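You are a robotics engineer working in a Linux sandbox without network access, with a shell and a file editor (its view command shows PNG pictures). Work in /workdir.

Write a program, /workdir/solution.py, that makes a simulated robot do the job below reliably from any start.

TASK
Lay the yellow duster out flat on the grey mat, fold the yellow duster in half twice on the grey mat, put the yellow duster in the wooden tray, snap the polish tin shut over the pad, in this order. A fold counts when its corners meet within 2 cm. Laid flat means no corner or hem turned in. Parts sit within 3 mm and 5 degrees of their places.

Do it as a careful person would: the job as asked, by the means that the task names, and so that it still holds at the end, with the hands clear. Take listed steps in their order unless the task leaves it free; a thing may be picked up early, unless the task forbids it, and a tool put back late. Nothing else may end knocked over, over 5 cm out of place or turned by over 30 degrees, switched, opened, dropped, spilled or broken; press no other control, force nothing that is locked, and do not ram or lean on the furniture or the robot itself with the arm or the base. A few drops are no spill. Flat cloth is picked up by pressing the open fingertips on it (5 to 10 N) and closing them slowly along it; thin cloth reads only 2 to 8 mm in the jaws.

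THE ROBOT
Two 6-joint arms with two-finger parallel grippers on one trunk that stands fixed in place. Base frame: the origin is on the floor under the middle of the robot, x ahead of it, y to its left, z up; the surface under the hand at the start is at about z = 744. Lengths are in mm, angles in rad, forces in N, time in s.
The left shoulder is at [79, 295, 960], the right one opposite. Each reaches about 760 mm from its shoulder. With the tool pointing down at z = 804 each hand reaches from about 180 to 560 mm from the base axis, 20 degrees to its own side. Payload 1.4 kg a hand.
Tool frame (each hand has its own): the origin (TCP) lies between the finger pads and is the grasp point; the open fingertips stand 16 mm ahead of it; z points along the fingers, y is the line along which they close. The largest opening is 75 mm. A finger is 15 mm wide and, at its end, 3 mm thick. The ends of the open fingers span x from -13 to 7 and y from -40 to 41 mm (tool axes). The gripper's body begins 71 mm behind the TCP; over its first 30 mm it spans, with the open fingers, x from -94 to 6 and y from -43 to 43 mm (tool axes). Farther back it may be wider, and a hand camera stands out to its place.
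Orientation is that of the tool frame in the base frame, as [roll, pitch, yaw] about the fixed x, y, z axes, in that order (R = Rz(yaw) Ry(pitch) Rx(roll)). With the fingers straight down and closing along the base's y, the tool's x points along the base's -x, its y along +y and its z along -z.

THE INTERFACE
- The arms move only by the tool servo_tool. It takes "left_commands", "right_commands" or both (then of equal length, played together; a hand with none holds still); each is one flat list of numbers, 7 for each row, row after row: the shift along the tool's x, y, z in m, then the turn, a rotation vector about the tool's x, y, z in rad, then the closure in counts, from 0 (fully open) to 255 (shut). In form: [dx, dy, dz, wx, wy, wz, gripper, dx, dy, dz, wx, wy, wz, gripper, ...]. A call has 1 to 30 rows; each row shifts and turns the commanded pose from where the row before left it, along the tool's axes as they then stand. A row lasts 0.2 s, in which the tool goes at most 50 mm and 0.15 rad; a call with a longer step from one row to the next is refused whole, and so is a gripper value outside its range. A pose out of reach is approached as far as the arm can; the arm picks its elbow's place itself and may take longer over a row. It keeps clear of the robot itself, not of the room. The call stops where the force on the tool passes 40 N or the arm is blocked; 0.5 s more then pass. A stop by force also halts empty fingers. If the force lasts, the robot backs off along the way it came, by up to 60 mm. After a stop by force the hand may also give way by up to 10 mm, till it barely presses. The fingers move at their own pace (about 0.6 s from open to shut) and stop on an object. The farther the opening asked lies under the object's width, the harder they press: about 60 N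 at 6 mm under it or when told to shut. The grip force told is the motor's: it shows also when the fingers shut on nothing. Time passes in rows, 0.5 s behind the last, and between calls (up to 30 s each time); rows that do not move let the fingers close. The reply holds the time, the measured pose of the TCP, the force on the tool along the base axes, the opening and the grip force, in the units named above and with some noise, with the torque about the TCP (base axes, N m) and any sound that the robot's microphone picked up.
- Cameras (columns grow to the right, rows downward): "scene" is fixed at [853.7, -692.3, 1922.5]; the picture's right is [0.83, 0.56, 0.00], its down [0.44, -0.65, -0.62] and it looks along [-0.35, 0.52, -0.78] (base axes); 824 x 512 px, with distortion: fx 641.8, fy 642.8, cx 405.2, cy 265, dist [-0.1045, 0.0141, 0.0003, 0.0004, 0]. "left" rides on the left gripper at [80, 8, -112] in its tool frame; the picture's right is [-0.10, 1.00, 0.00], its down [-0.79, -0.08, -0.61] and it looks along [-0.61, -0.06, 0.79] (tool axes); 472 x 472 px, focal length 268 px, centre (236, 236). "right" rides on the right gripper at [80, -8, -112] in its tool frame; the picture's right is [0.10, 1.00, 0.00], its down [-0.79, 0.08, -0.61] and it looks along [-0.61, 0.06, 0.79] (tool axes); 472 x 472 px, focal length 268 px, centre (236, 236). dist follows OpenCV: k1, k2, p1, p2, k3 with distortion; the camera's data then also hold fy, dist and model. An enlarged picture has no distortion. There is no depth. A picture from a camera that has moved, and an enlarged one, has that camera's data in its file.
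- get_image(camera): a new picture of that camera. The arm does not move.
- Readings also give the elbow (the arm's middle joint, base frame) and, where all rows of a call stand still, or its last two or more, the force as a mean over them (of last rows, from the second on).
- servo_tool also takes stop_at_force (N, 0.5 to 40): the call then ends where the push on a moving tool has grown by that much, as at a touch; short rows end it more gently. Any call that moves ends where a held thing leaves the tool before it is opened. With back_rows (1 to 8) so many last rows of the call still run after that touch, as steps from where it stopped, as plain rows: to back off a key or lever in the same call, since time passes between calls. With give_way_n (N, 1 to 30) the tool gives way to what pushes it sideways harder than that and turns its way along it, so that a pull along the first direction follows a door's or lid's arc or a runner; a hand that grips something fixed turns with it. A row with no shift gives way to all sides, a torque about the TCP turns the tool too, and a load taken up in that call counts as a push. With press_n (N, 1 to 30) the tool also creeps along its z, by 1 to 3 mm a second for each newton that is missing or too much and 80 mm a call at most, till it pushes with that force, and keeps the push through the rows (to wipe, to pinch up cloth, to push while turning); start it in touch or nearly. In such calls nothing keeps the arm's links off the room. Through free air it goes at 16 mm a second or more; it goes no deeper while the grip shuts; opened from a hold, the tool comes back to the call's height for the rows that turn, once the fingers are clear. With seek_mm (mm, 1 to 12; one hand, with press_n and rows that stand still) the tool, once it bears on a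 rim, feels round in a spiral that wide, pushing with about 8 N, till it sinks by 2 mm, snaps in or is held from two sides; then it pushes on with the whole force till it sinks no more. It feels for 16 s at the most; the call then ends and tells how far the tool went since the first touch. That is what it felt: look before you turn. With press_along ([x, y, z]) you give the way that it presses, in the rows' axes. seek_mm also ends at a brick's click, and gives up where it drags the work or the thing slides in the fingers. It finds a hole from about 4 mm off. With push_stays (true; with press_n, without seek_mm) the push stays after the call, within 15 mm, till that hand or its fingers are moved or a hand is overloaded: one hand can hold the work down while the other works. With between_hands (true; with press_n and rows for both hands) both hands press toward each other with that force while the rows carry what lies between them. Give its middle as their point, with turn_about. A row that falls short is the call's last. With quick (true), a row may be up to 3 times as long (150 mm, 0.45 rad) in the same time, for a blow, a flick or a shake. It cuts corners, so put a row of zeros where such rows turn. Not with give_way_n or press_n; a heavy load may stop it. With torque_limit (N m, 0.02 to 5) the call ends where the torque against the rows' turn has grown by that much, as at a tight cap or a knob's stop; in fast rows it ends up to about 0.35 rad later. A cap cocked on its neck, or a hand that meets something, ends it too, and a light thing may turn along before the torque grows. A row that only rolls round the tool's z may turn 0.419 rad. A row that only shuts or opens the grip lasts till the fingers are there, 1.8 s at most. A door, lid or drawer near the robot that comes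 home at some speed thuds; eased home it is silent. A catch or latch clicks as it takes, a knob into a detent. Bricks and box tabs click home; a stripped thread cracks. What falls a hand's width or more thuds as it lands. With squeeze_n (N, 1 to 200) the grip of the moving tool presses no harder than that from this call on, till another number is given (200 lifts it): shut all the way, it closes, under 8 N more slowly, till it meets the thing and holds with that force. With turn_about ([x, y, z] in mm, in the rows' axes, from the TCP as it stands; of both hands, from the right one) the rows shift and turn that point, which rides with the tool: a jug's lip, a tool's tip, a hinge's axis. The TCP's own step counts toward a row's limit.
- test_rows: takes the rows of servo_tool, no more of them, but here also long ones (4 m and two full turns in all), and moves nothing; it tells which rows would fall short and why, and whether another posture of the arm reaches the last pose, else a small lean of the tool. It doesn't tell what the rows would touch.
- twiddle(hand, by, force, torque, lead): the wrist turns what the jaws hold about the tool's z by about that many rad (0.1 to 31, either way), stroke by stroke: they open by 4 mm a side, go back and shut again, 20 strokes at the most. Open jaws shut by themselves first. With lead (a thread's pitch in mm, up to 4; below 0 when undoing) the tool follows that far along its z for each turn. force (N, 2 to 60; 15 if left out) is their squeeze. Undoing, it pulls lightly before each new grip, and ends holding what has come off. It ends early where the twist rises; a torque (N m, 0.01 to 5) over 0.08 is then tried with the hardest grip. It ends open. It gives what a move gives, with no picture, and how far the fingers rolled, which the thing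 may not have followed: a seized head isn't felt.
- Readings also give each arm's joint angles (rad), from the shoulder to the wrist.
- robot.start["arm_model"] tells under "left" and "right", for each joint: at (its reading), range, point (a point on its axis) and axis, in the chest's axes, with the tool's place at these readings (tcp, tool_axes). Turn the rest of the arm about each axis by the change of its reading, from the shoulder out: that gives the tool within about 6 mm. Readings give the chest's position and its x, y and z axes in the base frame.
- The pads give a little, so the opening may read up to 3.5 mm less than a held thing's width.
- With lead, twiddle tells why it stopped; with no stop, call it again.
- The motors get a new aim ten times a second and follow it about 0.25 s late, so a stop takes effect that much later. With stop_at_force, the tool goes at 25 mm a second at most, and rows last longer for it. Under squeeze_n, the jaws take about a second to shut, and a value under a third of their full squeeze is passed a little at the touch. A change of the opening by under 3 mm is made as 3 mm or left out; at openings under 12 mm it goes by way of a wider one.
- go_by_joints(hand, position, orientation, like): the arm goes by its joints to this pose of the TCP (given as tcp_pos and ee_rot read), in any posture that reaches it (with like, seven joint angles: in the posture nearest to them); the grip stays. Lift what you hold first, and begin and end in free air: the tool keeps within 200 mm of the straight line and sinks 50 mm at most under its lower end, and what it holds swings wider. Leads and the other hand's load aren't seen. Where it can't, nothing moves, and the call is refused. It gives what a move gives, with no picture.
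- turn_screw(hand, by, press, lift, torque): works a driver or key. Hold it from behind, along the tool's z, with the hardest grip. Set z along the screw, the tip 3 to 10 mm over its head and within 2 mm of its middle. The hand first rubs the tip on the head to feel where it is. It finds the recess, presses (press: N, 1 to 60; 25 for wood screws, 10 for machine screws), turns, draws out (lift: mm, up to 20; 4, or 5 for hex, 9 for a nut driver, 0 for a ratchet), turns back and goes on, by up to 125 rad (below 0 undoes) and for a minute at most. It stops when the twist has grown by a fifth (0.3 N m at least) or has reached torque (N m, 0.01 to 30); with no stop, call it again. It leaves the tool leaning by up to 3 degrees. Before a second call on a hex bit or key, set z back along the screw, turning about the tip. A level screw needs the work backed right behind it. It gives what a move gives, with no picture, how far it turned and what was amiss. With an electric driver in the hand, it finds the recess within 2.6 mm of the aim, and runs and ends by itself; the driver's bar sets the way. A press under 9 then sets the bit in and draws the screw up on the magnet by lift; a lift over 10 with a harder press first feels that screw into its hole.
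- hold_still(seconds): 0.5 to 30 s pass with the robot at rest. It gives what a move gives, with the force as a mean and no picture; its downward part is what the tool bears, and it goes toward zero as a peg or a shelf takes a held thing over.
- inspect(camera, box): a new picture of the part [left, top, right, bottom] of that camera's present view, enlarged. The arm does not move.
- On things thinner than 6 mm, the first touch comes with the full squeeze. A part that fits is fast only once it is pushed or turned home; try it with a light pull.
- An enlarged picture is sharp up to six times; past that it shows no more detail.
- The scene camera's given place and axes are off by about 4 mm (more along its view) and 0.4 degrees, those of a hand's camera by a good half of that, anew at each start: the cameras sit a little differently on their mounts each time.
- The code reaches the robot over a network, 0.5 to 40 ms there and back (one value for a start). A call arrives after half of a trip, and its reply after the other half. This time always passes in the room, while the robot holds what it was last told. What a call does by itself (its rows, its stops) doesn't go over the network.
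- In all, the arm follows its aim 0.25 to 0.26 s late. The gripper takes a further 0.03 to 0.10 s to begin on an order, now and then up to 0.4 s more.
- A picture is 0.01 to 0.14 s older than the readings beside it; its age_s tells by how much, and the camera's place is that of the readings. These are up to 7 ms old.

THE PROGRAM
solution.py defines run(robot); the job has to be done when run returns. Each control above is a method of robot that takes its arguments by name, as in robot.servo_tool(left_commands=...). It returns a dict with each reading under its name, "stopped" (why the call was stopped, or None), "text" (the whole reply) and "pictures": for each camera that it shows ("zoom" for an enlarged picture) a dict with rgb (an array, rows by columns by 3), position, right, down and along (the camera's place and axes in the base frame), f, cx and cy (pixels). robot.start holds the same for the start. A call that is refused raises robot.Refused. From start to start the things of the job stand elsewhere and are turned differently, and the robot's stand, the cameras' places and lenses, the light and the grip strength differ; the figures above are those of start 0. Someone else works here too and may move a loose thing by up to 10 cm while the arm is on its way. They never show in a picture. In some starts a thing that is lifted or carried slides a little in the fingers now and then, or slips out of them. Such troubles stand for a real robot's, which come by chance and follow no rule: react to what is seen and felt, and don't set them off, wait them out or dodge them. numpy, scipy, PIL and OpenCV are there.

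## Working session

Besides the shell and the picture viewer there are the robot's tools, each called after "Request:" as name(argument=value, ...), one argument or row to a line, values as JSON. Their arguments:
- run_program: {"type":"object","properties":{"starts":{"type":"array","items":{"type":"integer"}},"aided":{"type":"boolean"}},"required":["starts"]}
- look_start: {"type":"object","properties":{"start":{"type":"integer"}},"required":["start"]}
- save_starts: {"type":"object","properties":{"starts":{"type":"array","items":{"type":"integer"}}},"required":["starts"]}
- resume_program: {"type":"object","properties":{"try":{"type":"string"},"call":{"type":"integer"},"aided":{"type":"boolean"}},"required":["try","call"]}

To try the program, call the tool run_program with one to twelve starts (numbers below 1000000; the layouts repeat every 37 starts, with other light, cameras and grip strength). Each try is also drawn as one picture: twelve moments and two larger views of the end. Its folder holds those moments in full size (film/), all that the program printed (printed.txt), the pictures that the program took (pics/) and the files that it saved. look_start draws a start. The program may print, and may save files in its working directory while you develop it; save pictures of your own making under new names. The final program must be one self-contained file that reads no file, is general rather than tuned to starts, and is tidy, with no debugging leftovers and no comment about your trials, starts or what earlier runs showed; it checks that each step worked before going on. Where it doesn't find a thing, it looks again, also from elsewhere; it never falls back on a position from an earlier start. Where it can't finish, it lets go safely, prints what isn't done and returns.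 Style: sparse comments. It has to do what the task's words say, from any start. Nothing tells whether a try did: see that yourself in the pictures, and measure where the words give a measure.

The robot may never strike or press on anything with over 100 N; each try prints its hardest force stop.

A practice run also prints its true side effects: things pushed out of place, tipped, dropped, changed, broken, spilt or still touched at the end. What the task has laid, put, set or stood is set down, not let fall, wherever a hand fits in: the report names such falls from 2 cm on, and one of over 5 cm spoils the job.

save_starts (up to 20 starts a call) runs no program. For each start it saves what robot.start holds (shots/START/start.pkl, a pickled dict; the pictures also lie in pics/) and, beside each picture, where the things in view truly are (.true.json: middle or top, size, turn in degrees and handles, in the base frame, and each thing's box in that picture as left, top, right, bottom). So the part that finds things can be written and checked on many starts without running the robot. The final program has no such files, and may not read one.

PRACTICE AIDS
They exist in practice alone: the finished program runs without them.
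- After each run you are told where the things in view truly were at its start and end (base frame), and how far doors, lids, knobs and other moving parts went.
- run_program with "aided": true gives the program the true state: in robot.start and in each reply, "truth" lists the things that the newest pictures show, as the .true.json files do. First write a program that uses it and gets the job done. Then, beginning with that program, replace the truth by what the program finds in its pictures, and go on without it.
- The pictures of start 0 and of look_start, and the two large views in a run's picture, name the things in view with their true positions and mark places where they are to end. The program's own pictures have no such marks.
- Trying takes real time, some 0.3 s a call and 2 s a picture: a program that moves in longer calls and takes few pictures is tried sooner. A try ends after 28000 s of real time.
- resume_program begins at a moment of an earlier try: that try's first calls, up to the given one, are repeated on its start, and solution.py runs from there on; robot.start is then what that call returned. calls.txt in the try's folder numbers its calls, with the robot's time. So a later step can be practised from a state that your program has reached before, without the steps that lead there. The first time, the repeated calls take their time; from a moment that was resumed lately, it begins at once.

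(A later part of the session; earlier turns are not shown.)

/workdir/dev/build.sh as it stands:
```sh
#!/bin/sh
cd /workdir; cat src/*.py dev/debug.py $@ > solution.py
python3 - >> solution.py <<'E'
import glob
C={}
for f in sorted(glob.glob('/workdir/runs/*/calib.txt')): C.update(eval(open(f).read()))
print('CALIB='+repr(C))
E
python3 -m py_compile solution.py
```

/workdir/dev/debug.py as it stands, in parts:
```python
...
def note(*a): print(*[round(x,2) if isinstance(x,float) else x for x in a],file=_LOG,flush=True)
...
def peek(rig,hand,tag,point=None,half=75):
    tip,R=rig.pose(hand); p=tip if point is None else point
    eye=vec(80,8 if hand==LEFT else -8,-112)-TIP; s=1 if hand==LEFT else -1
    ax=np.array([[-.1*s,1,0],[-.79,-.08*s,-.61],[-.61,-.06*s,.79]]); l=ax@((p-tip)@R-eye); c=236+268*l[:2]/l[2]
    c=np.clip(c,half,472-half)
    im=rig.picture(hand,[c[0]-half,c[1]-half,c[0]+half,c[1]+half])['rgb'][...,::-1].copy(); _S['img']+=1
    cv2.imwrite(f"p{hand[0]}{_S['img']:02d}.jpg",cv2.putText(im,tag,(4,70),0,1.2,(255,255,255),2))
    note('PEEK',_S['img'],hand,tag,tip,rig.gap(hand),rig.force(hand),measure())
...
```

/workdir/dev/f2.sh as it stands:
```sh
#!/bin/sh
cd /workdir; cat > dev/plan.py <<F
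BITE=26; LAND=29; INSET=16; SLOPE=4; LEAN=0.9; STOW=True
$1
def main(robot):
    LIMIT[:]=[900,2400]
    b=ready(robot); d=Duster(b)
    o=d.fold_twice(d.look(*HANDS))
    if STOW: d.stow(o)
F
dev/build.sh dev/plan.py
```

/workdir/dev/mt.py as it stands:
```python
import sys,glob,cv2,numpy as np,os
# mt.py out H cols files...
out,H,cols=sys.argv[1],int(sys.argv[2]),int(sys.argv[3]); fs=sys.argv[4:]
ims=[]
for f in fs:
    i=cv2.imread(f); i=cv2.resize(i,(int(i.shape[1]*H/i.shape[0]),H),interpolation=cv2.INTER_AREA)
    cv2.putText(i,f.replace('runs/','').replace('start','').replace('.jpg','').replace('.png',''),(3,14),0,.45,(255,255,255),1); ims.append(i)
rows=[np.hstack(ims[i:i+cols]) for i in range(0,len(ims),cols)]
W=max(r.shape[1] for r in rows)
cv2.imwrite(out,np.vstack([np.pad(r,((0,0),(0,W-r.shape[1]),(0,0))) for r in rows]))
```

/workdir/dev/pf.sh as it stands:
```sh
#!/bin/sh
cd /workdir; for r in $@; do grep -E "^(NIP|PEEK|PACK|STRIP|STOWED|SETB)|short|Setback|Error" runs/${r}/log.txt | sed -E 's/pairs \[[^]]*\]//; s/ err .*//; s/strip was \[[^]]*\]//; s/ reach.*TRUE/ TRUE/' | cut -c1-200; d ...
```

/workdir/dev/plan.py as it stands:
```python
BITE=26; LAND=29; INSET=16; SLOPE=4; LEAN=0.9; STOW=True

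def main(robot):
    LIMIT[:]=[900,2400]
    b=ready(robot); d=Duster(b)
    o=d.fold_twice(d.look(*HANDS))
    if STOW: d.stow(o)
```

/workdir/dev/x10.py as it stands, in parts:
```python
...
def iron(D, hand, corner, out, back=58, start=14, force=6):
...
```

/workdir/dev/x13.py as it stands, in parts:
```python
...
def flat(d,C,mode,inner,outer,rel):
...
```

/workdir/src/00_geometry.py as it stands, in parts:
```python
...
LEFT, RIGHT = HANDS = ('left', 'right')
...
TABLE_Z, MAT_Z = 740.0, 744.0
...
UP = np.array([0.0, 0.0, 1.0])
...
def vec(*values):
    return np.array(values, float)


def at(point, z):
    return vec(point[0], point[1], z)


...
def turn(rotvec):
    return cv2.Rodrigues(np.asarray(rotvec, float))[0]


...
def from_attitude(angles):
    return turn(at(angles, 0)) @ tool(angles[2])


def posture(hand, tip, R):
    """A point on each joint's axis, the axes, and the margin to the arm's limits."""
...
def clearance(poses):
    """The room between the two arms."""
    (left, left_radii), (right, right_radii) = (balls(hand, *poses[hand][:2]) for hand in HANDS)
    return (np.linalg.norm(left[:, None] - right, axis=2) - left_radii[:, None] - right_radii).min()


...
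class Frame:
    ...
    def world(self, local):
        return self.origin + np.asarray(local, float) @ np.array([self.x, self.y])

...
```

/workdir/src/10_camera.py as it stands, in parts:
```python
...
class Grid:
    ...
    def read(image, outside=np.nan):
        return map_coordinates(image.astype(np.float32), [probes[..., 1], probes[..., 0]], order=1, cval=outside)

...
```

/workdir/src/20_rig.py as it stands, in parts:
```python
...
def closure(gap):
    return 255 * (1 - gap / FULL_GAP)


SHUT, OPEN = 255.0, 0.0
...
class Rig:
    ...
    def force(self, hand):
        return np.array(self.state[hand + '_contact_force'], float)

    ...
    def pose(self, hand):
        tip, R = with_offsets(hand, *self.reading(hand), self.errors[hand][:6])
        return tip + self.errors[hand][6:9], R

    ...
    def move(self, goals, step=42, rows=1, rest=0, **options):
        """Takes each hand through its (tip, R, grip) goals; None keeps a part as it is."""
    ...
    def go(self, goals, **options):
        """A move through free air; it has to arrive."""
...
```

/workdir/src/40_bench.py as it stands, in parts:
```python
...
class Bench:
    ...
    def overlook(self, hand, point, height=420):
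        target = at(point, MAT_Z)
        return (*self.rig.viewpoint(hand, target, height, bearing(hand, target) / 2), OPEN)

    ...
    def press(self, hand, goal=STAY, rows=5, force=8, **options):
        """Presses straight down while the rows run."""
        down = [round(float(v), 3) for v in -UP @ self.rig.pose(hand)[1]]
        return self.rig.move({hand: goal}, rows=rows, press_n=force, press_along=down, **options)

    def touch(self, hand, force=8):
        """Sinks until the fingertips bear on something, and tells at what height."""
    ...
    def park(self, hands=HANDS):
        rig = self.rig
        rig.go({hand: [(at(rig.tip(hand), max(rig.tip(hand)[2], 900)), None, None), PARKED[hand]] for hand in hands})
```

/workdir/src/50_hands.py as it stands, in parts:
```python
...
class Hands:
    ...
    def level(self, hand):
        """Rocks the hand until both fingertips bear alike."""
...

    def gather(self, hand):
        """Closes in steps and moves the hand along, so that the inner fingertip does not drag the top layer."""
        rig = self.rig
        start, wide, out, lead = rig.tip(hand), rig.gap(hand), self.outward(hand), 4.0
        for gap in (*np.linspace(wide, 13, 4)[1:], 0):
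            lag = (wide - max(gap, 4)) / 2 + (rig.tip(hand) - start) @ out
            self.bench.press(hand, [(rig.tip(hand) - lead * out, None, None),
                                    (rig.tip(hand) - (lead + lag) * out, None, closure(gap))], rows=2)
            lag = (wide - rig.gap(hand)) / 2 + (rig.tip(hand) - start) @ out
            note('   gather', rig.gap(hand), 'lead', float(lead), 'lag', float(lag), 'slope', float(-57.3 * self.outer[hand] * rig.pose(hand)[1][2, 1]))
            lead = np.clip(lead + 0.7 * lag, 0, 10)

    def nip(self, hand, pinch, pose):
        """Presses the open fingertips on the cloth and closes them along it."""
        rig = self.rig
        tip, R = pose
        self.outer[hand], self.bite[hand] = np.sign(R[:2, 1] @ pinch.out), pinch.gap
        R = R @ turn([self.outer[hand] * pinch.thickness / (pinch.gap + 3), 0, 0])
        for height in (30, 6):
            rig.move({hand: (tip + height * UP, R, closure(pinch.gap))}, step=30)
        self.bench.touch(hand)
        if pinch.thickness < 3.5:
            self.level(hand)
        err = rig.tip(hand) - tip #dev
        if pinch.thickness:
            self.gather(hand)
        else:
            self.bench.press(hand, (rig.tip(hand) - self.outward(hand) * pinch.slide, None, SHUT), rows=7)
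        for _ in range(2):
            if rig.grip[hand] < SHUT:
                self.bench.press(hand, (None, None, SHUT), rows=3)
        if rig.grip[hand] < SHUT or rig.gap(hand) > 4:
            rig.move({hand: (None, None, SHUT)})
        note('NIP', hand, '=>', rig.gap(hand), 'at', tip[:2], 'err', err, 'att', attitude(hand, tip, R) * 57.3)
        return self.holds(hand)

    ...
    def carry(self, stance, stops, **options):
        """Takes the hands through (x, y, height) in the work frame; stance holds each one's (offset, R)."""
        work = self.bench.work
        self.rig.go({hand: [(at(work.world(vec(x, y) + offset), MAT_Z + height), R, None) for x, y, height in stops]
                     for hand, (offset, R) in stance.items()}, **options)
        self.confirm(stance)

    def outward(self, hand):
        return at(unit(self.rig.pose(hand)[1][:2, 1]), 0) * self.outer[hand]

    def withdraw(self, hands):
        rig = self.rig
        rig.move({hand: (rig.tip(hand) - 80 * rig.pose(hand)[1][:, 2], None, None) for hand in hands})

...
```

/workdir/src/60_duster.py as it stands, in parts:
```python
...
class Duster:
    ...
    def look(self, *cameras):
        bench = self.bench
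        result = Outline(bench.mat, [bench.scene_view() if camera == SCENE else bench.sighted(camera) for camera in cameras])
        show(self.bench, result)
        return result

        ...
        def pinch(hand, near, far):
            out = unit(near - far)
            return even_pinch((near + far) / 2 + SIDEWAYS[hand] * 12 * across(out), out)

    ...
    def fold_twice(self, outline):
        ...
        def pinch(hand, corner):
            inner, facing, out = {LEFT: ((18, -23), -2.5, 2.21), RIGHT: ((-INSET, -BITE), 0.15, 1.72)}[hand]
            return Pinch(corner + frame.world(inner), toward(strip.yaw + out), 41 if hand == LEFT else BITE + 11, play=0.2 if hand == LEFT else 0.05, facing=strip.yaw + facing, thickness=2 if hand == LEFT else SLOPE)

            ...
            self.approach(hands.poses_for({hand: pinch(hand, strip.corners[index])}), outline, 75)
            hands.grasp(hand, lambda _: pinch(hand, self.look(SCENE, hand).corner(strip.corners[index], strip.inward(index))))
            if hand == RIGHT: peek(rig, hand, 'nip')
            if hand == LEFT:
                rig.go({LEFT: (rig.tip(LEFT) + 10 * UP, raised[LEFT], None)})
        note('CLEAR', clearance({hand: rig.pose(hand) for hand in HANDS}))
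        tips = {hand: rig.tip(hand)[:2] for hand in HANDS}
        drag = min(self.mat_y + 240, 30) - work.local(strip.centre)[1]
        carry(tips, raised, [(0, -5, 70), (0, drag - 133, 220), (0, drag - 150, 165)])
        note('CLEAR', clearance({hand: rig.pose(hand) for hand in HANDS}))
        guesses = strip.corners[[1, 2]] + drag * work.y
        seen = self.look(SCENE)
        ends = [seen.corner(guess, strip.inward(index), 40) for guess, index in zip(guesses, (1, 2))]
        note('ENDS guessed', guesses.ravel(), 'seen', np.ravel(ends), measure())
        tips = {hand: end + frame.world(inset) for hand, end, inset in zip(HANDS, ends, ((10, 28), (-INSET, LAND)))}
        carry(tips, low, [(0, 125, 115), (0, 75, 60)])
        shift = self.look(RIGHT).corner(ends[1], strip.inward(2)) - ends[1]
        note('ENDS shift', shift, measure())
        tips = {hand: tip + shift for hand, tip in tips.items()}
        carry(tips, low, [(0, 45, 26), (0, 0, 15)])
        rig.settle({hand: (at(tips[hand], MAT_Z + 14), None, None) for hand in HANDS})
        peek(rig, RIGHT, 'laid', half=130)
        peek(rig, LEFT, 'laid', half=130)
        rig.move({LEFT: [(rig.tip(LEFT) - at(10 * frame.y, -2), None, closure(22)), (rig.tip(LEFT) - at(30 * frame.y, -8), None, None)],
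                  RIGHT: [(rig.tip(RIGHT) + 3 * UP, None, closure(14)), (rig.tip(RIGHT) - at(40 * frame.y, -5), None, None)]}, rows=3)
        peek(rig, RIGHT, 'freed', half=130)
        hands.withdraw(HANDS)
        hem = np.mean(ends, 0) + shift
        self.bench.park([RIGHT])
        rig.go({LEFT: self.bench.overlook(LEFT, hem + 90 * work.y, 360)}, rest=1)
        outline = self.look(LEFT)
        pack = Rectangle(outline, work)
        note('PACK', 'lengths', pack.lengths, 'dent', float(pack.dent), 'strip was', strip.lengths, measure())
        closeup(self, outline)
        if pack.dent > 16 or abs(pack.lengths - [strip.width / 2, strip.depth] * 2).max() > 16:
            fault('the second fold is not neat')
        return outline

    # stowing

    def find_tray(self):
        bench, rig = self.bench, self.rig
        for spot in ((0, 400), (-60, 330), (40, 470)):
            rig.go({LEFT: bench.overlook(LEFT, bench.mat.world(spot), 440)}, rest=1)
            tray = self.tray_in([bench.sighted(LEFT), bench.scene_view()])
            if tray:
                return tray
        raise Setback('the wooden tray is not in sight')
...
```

View /workdir/view/a.jpg

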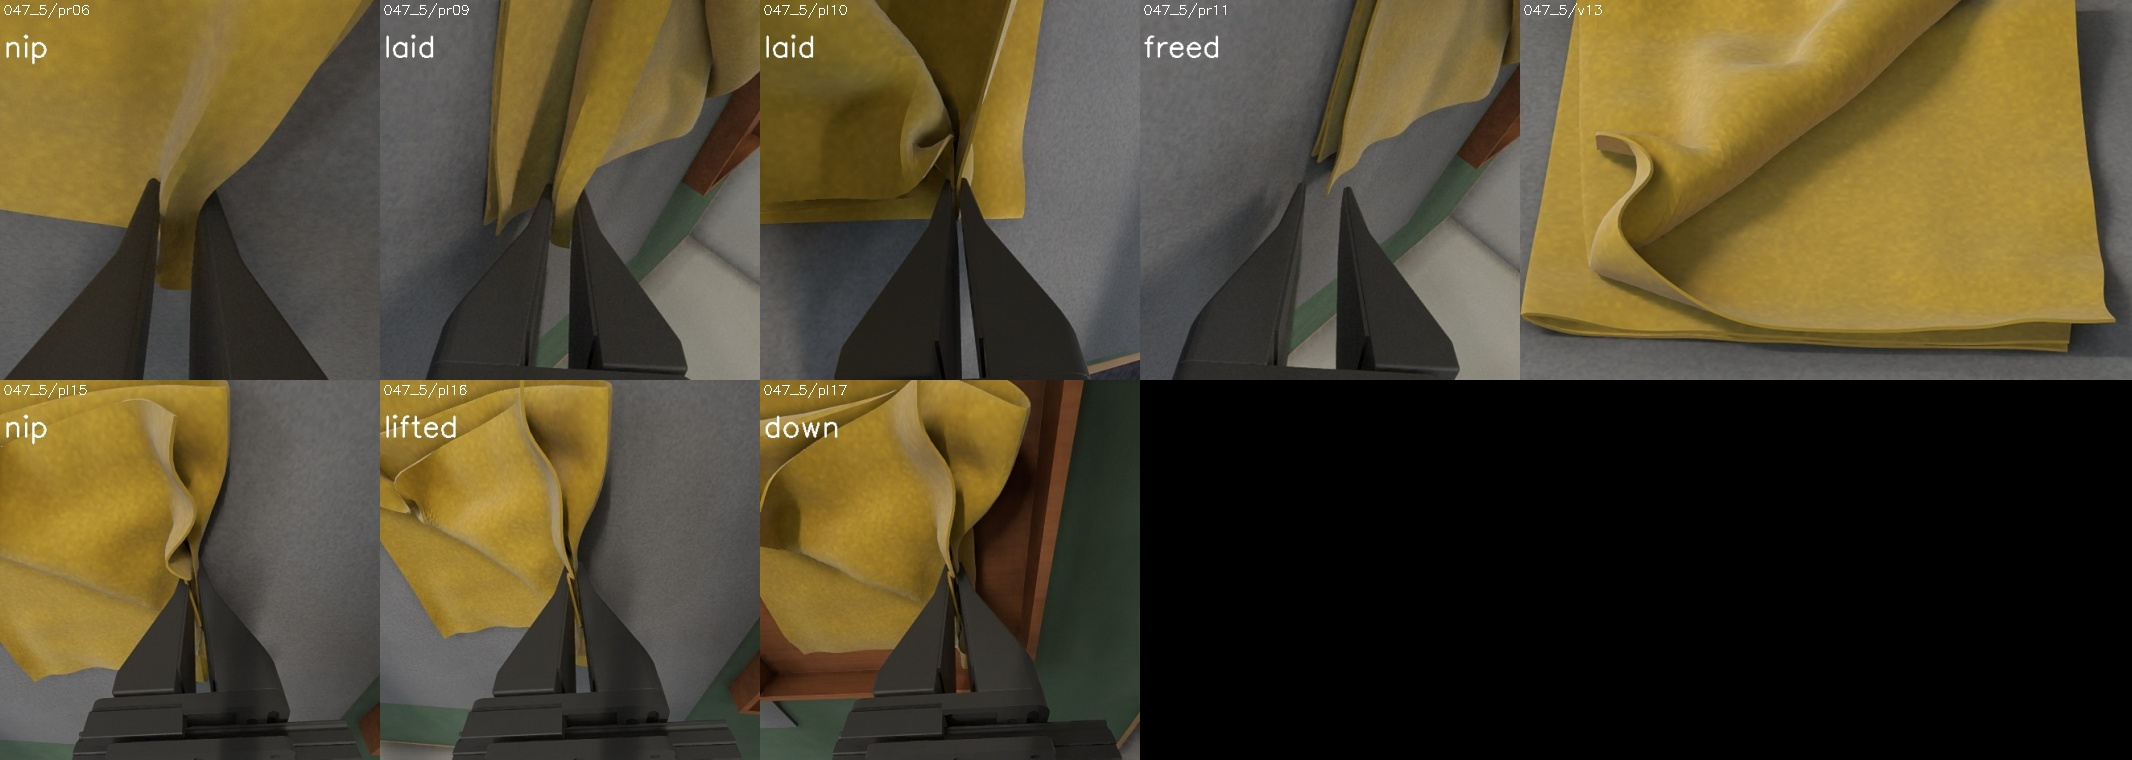

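```bash
cd /workdir && cat > dev/t28.py <<'E'
exec(''.join(open(f'/workdir/src/{n}.py').read() for n in ('00_geometry','10_camera','20_rig')))
np.set_printoptions(precision=2,suppress=True,linewidth=200)
def A(x,y,az): return from_attitude(vec(x,y,az))
for x in (510,545):
  for RR in ((0.1,-0.25,0.1),(0.35,-.2,0.1)):
    out=[]
    for lx,ly,az in itertools.product((-.3,-.45,-.6),(-.3,-.45,-.6),np.arange(-2.6,1.2,0.4)):
        L=A(lx,ly,az); p=vec(x,-25,750)
        m=min(posture(LEFT,p,L)[2],posture(LEFT,p+60*UP,L)[2])
        if m>0.08: out.append((round(clearance({LEFT:(p,L),RIGHT:(vec(x,-100,750),A(*RR))})),round(m,2),lx,ly,round(az,1)))
    print(x,RR,round(posture(RIGHT,vec(x,-100,800),A(*RR))[2],2),[tuple(float(v) for v in o) for o in sorted(out)[::-1][:6]])
E
python3 dev/t28.py
```

```text
510 (0.1, -0.25, 0.1) 0.28 [(37.0, 0.74, -0.6, -0.6, 0.6), (37.0, 0.6, -0.6, -0.45, 0.6), (37.0, 0.44, -0.6, -0.3, 0.6), (33.0, 0.7, -0.6, -0.6, 0.2), (31.0, 0.5, -0.6, -0.45, 1.0), (29.0, 0.68, -0.45, -0.6, 0.6)]
510 (0.35, -0.2, 0.1) 0.33 [(47.0, 0.49, -0.6, -0.6, 1.0), (46.0, 0.51, -0.6, -0.3, 1.0), (46.0, 0.5, -0.6, -0.45, 1.0), (45.0, 0.74, -0.6, -0.6, 0.6), (45.0, 0.6, -0.6, -0.45, 0.6), (45.0, 0.44, -0.6, -0.3, 0.6)]
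545 (0.1, -0.25, 0.1) 0.12 [(37.0, 0.58, -0.6, -0.6, 0.6), (37.0, 0.44, -0.6, -0.45, 0.6), (37.0, 0.28, -0.6, -0.3, 0.6), (33.0, 0.54, -0.6, -0.6, 0.2), (31.0, 0.5, -0.6, -0.45, 1.0), (29.0, 0.52, -0.45, -0.6, 0.6)]
545 (0.35, -0.2, 0.1) 0.17 [(47.0, 0.51, -0.6, -0.6, 1.0), (46.0, 0.5, -0.6, -0.45, 1.0), (46.0, 0.35, -0.6, -0.3, 1.0), (45.0, 0.58, -0.6, -0.6, 0.6), (45.0, 0.44, -0.6, -0.45, 0.6), (45.0, 0.28, -0.6, -0.3, 0.6)]
```

```bash
cd /workdir && python3 - <<'E'
p='src/50_hands.py'; s=open(p).read()
old=s[s.index("    def gather(self, hand):"):s.index("        for _ in range(2):\n            if rig.grip")]
new='''    def sloped(self, hand, R, thickness, gap):
        """R, rocked so that the outer fingertip is on the mat while the inner one is on the cloth."""
        return R @ turn([self.outer[hand] * min(thickness / (gap + 3), 0.16), 0, 0])

    def gather(self, hand, R, thickness):
        """Closes in steps and moves the hand along, so that the inner fingertip does not drag the top layer."""
        rig = self.rig
        start, wide, out, lead = rig.tip(hand), rig.gap(hand), self.outward(hand), 4.0
        for gap in (*np.linspace(wide, 13, 4)[1:], 0):
            lag = (wide - max(gap, 4)) / 2 + (rig.tip(hand) - start) @ out
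            turned = self.sloped(hand, R, thickness, (gap + rig.gap(hand)) / 2)
            self.bench.press(hand, [(rig.tip(hand) - lead * out, turned, None),
                                    (rig.tip(hand) - (lead + lag) * out, None, closure(gap))], rows=2)
            lag = (wide - rig.gap(hand)) / 2 + (rig.tip(hand) - start) @ out
            note('   gather', rig.gap(hand), 'lead', float(lead), 'lag', float(lag), 'slope', float(-57.3 * self.outer[hand] * rig.pose(hand)[1][2, 1]))
            lead = np.clip(lead + 0.7 * lag, 0, 10)

    def nip(self, hand, pinch, pose):
        """Presses the open fingertips on the cloth and closes them along it."""
        rig = self.rig
        tip, R = pose
        self.outer[hand], self.bite[hand] = np.sign(R[:2, 1] @ pinch.out), pinch.gap
        for height in (30, 6):
            rig.move({hand: (tip + height * UP, self.sloped(hand, R, pinch.thickness, pinch.gap), closure(pinch.gap))}, step=30)
        self.bench.touch(hand)
        err = rig.tip(hand) - tip #dev
        if pinch.thickness:
            self.gather(hand, R, pinch.thickness)
        else:
            self.level(hand)
            self.bench.press(hand, (rig.tip(hand) - self.outward(hand) * pinch.slide, None, SHUT), rows=7)
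'''
s=s.replace(old,new)
open(p,'w').write(s)
p='src/60_duster.py'; s=open(p).read()
s=s.replace("thickness=2 if hand == LEFT else SLOPE)","thickness=SLOPE)")
s=s.replace("        carry(tips, raised, [(0, -5, 70),","""        carry(tips, raised, [(0, -25, 45)])
        peek(rig, RIGHT, 'raised', half=130)
        carry(tips, raised, [(0, -25, 70),""")
s=s.replace("((10, 28), (-INSET, LAND))","((14, 28), (-INSET - 2, LAND))")
old=s[s.index("        self.bench.park([RIGHT])\n        rig.go({LEFT: self.bench.overlook(LEFT, hem"):s.index("        outline = self.look(LEFT)\n        pack =")]
new='''        self.iron(ends[1] + shift, frame)
'''+old
s=s.replace(old,new)
s=s.replace("    # stowing\n",'''    def iron(self, corner, frame):
        """Holds the folded duster down near its crease and strokes its corners flat."""
        rig, bench = self.rig, self.bench
        pin, stroke = (from_attitude(vec(*frame.world((x, y)), frame.yaw + azimuth)) for x, y, azimuth in ((-0.55, -0.45, 0.6), (0.15, -0.2, 0.1)))
        spot = at(corner + frame.world((-22, 130)), MAT_Z)
        rig.go({RIGHT: (at(corner + frame.world((-14, 0)), MAT_Z + 70), stroke, closure(4))})
        peek(rig, RIGHT, 'before', at(corner, 750), half=60)
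        rig.go({LEFT: [(at(rig.tip(LEFT), MAT_Z + 90), None, closure(4)), (spot + 90 * UP, pin, None), (spot + 14 * UP, pin, None)]})
        bench.touch(LEFT)
        bench.press(LEFT, force=14, push_stays=True)
        for inset in PASSES:
            start = at(corner + frame.world((-inset, 55)), MAT_Z)
            rig.go({RIGHT: [(start + 50 * UP, stroke, None), (start + 14 * UP, stroke, None)]}, step=30)
            bench.touch(RIGHT, 4)
            bench.press(RIGHT, (rig.tip(RIGHT) - at(80 * frame.y, 0), None, None), rows=10, force=4)
            note('IRON', rig.tip(RIGHT) - start, rig.force(RIGHT), rig.force(LEFT))
            rig.go({RIGHT: (rig.tip(RIGHT) + 60 * UP, None, None)})
            peek(rig, RIGHT, 'after', at(corner, 750), half=60)
        self.hands.withdraw([LEFT])

    # stowing
''')
open(p,'w').write(s)
E
sed -i 's/STOW=True/STOW=True; PASSES=(12,)/' dev/f2.sh; dev/f2.sh "PASSES=(12,30)"
```

```text
(no output)
```

Request:
resume_program(
  try="046_start5",
  call=120,
  aided=true,
)

```text
start 5: the program ran to its end; ended at 265 s after 92 calls; force stops 0; side effects: none; picture: runs/048_start5/film.png
truly, at the start (base frame, mm): yellow duster middle [335.0, 16.0, 763.0], its own corners [[310.0, 67.0, 745.0], [239.0, -24.0, 745.0], [318.0, -130.0, 769.0], [449.0, 93.0, 749.0]], 32% lying open; grey mat top [495.0, -125.0, 744.0], turned -90.0 degrees; wooden tray top [510.0, 270.0, 746.0], turned -90.0 degrees; polish tin middle [334.0, 260.0, 763.0], turned -91.0 degrees; round pad middle [269.0, 171.0, 748.0], turned -172.0 degrees; polish tin lid middle [342.0, 363.0, 746.0], turned -3.0 degrees; wooden tray middle [510.0, 270.0, 755.0], turned -90.0 degrees
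truly, at the end (base frame, mm): yellow duster middle [506.0, 293.0, 751.0], its own corners [[591.0, 226.0, 754.0], [581.0, 199.0, 761.0], [579.0, 201.0, 749.0], [578.0, 200.0, 747.0]], 25% lying open; grey mat top [495.0, -125.0, 744.0], turned -90.0 degrees; wooden tray top [510.0, 270.0, 746.0], turned -90.0 degrees; polish tin middle [334.0, 260.0, 763.0], turned -91.0 degrees; round pad middle [269.0, 171.0, 748.0], turned -172.0 degrees; polish tin lid middle [342.0, 363.0, 746.0], turned -3.0 degrees; wooden tray middle [510.0, 270.0, 755.0], turned -90.0 degrees; left chest side middle [495.0, -505.0, 813.0], turned -90.0 degrees; chest cover board middle [345.0, -565.0, 757.0], turned -90.0 degrees; chest partition middle [495.0, -565.0, 796.0], turned -90.0 degrees; right chest side middle [495.0, -625.0, 813.0], turned -90.0 degrees; board holder middle [520.0, -565.0, 751.0], turned -90.0 degrees; chest backboard middle [576.0, -565.0, 789.0], turned -90.0 degrees
```

```bash
cd /workdir && r=$(ls runs | tail -1); dev/pf.sh $r; grep -E "gather|IRON" runs/$r/log.txt
```

```text
NIP left => 2.6 at [356.3  15.4]
NIP right => 3.0 at [505.1  21.5]
PEEK 6 right nip [512.    0.3 742.7] 3.0 [-0.1  4.5  9.1] TRUE [[513, 9, 748], [519, -6, 749], [518, -328, 752], [515, -334, 746]]  all 343 top 762.0
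PEEK 7 right raised [507.7 -37.4 785.3] 2.6 [-1.8  0.4  1. ] TRUE [[506, -35, 801], [511, -42, 791], [518, -328, 752], [515, -334, 746]]  all 304 top 803.0
PEEK 10 right laid [ 524.6 -121.6  757.7] 2.6 [ 0.3 -0.2 -1.2] TRUE [[526, -119, 772], [531, -127, 762], [538, -148, 751], [535, -153, 746]]  all 44 top 775.0
PEEK 11 left laid [ 381.  -132.5  757. ] 2.6 [-1.   1.8  1. ] TRUE [[526, -119, 773], [531, -127, 762], [538, -148, 751], [535, -153, 746]]  all 44 top 775.0
PEEK 12 right freed [ 526.2 -160.1  763.7] 14.5 [-2.2  1.4  1.3] TRUE [[535, -142, 757], [538, -151, 765], [538, -149, 749], [535, -153, 745]]  all 20 top 765.0
PEEK 13 right before [ 531.2 -150.4  821.3] 3.6 [-1.8 -0.2 -0.1] TRUE [[535, -142, 757], [538, -151, 765], [538, -149, 749], [535, -153, 745]]  all 20 top 765.0
PEEK 14 right after [ 526.6 -173.3  797. ] 3.6 [ 1.4  1.4 -0.9] TRUE [[533, -170, 756], [536, -181, 757], [536, -169, 747], [532, -173, 745]]  all 16 top 762.0
PEEK 15 right after [ 512.4 -170.5  796. ] 3.6 [ 1.   0.6 -1.1] TRUE [[537, -171, 756], [538, -183, 756], [536, -172, 746], [533, -175, 745]]  all 15 top 762.0
PACK lengths [177.4 183.6 190.5 180.7] dent 6.91  TRUE [[546, -143, 754], [538, -177, 759], [537, -171, 748], [533, -175, 745]]  all 36 top 762.0
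NIP left => 4.6 at [464.3  -0.8]
PEEK 19 left nip [462.5 -27.  741.7] 4.6 [-1.1  2.4  9. ] TRUE [[546, -146, 754], [537, -178, 759], [536, -173, 748], [532, -176, 745]]  all 34 top 771.0
PEEK 20 left lifted [463.3 -28.3 788.5] 2.6 [-1.2 -0.4 -0.5] TRUE [[546, -145, 754], [537, -177, 759], [537, -172, 748], [533, -175, 745]]  all 34 top 815.0
PEEK 21 left down [514.7 345.1 757.1] 2.6 [-1.   0.4  3.3] TRUE [[591, 226, 755], [582, 199, 761], [580, 201, 749], [578, 200, 747]]  all 30 top 784.0
STOWED lengths [176.6 193.7 188.7 182.7] dent 7.23 TRUE [[591, 226, 754], [581, 199, 761], [579, 201, 749], [578, 200, 747]]  all 30 top 776.0
   gather 31.4 lead 4.0 lag 4.99 slope 3.72
   gather 22.4 lead 7.49 lag -6.33 slope 7.57
   gather 11.6 lead 3.06 lag -9.0 slope 10.49
   gather 2.6 lead 0.0 lag -8.49 slope 10.91
   gather 29.0 lead 4.0 lag 1.73 slope 4.39
   gather 20.1 lead 5.21 lag 0.54 slope 5.29
   gather 11.2 lead 5.59 lag -1.44 slope 6.82
   gather 3.0 lead 4.58 lag -4.49 slope 7.46
IRON [  0.4 -65.3  -0.6] [0.9 3.4 4.2] [-3.5  2.9 14. ]
IRON [  5.  -59.4  -0.3] [0.5 5.2 5.7] [-3.3  2.9 13.4]
   gather 35.3 lead 4.0 lag 1.69 slope 4.26
   gather 23.8 lead 5.18 lag -2.47 slope 6.3
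   gather 12.5 lead 3.45 lag -4.13 slope 9.38
   gather 4.6 lead 0.56 lag -4.91 slope 9.63
```

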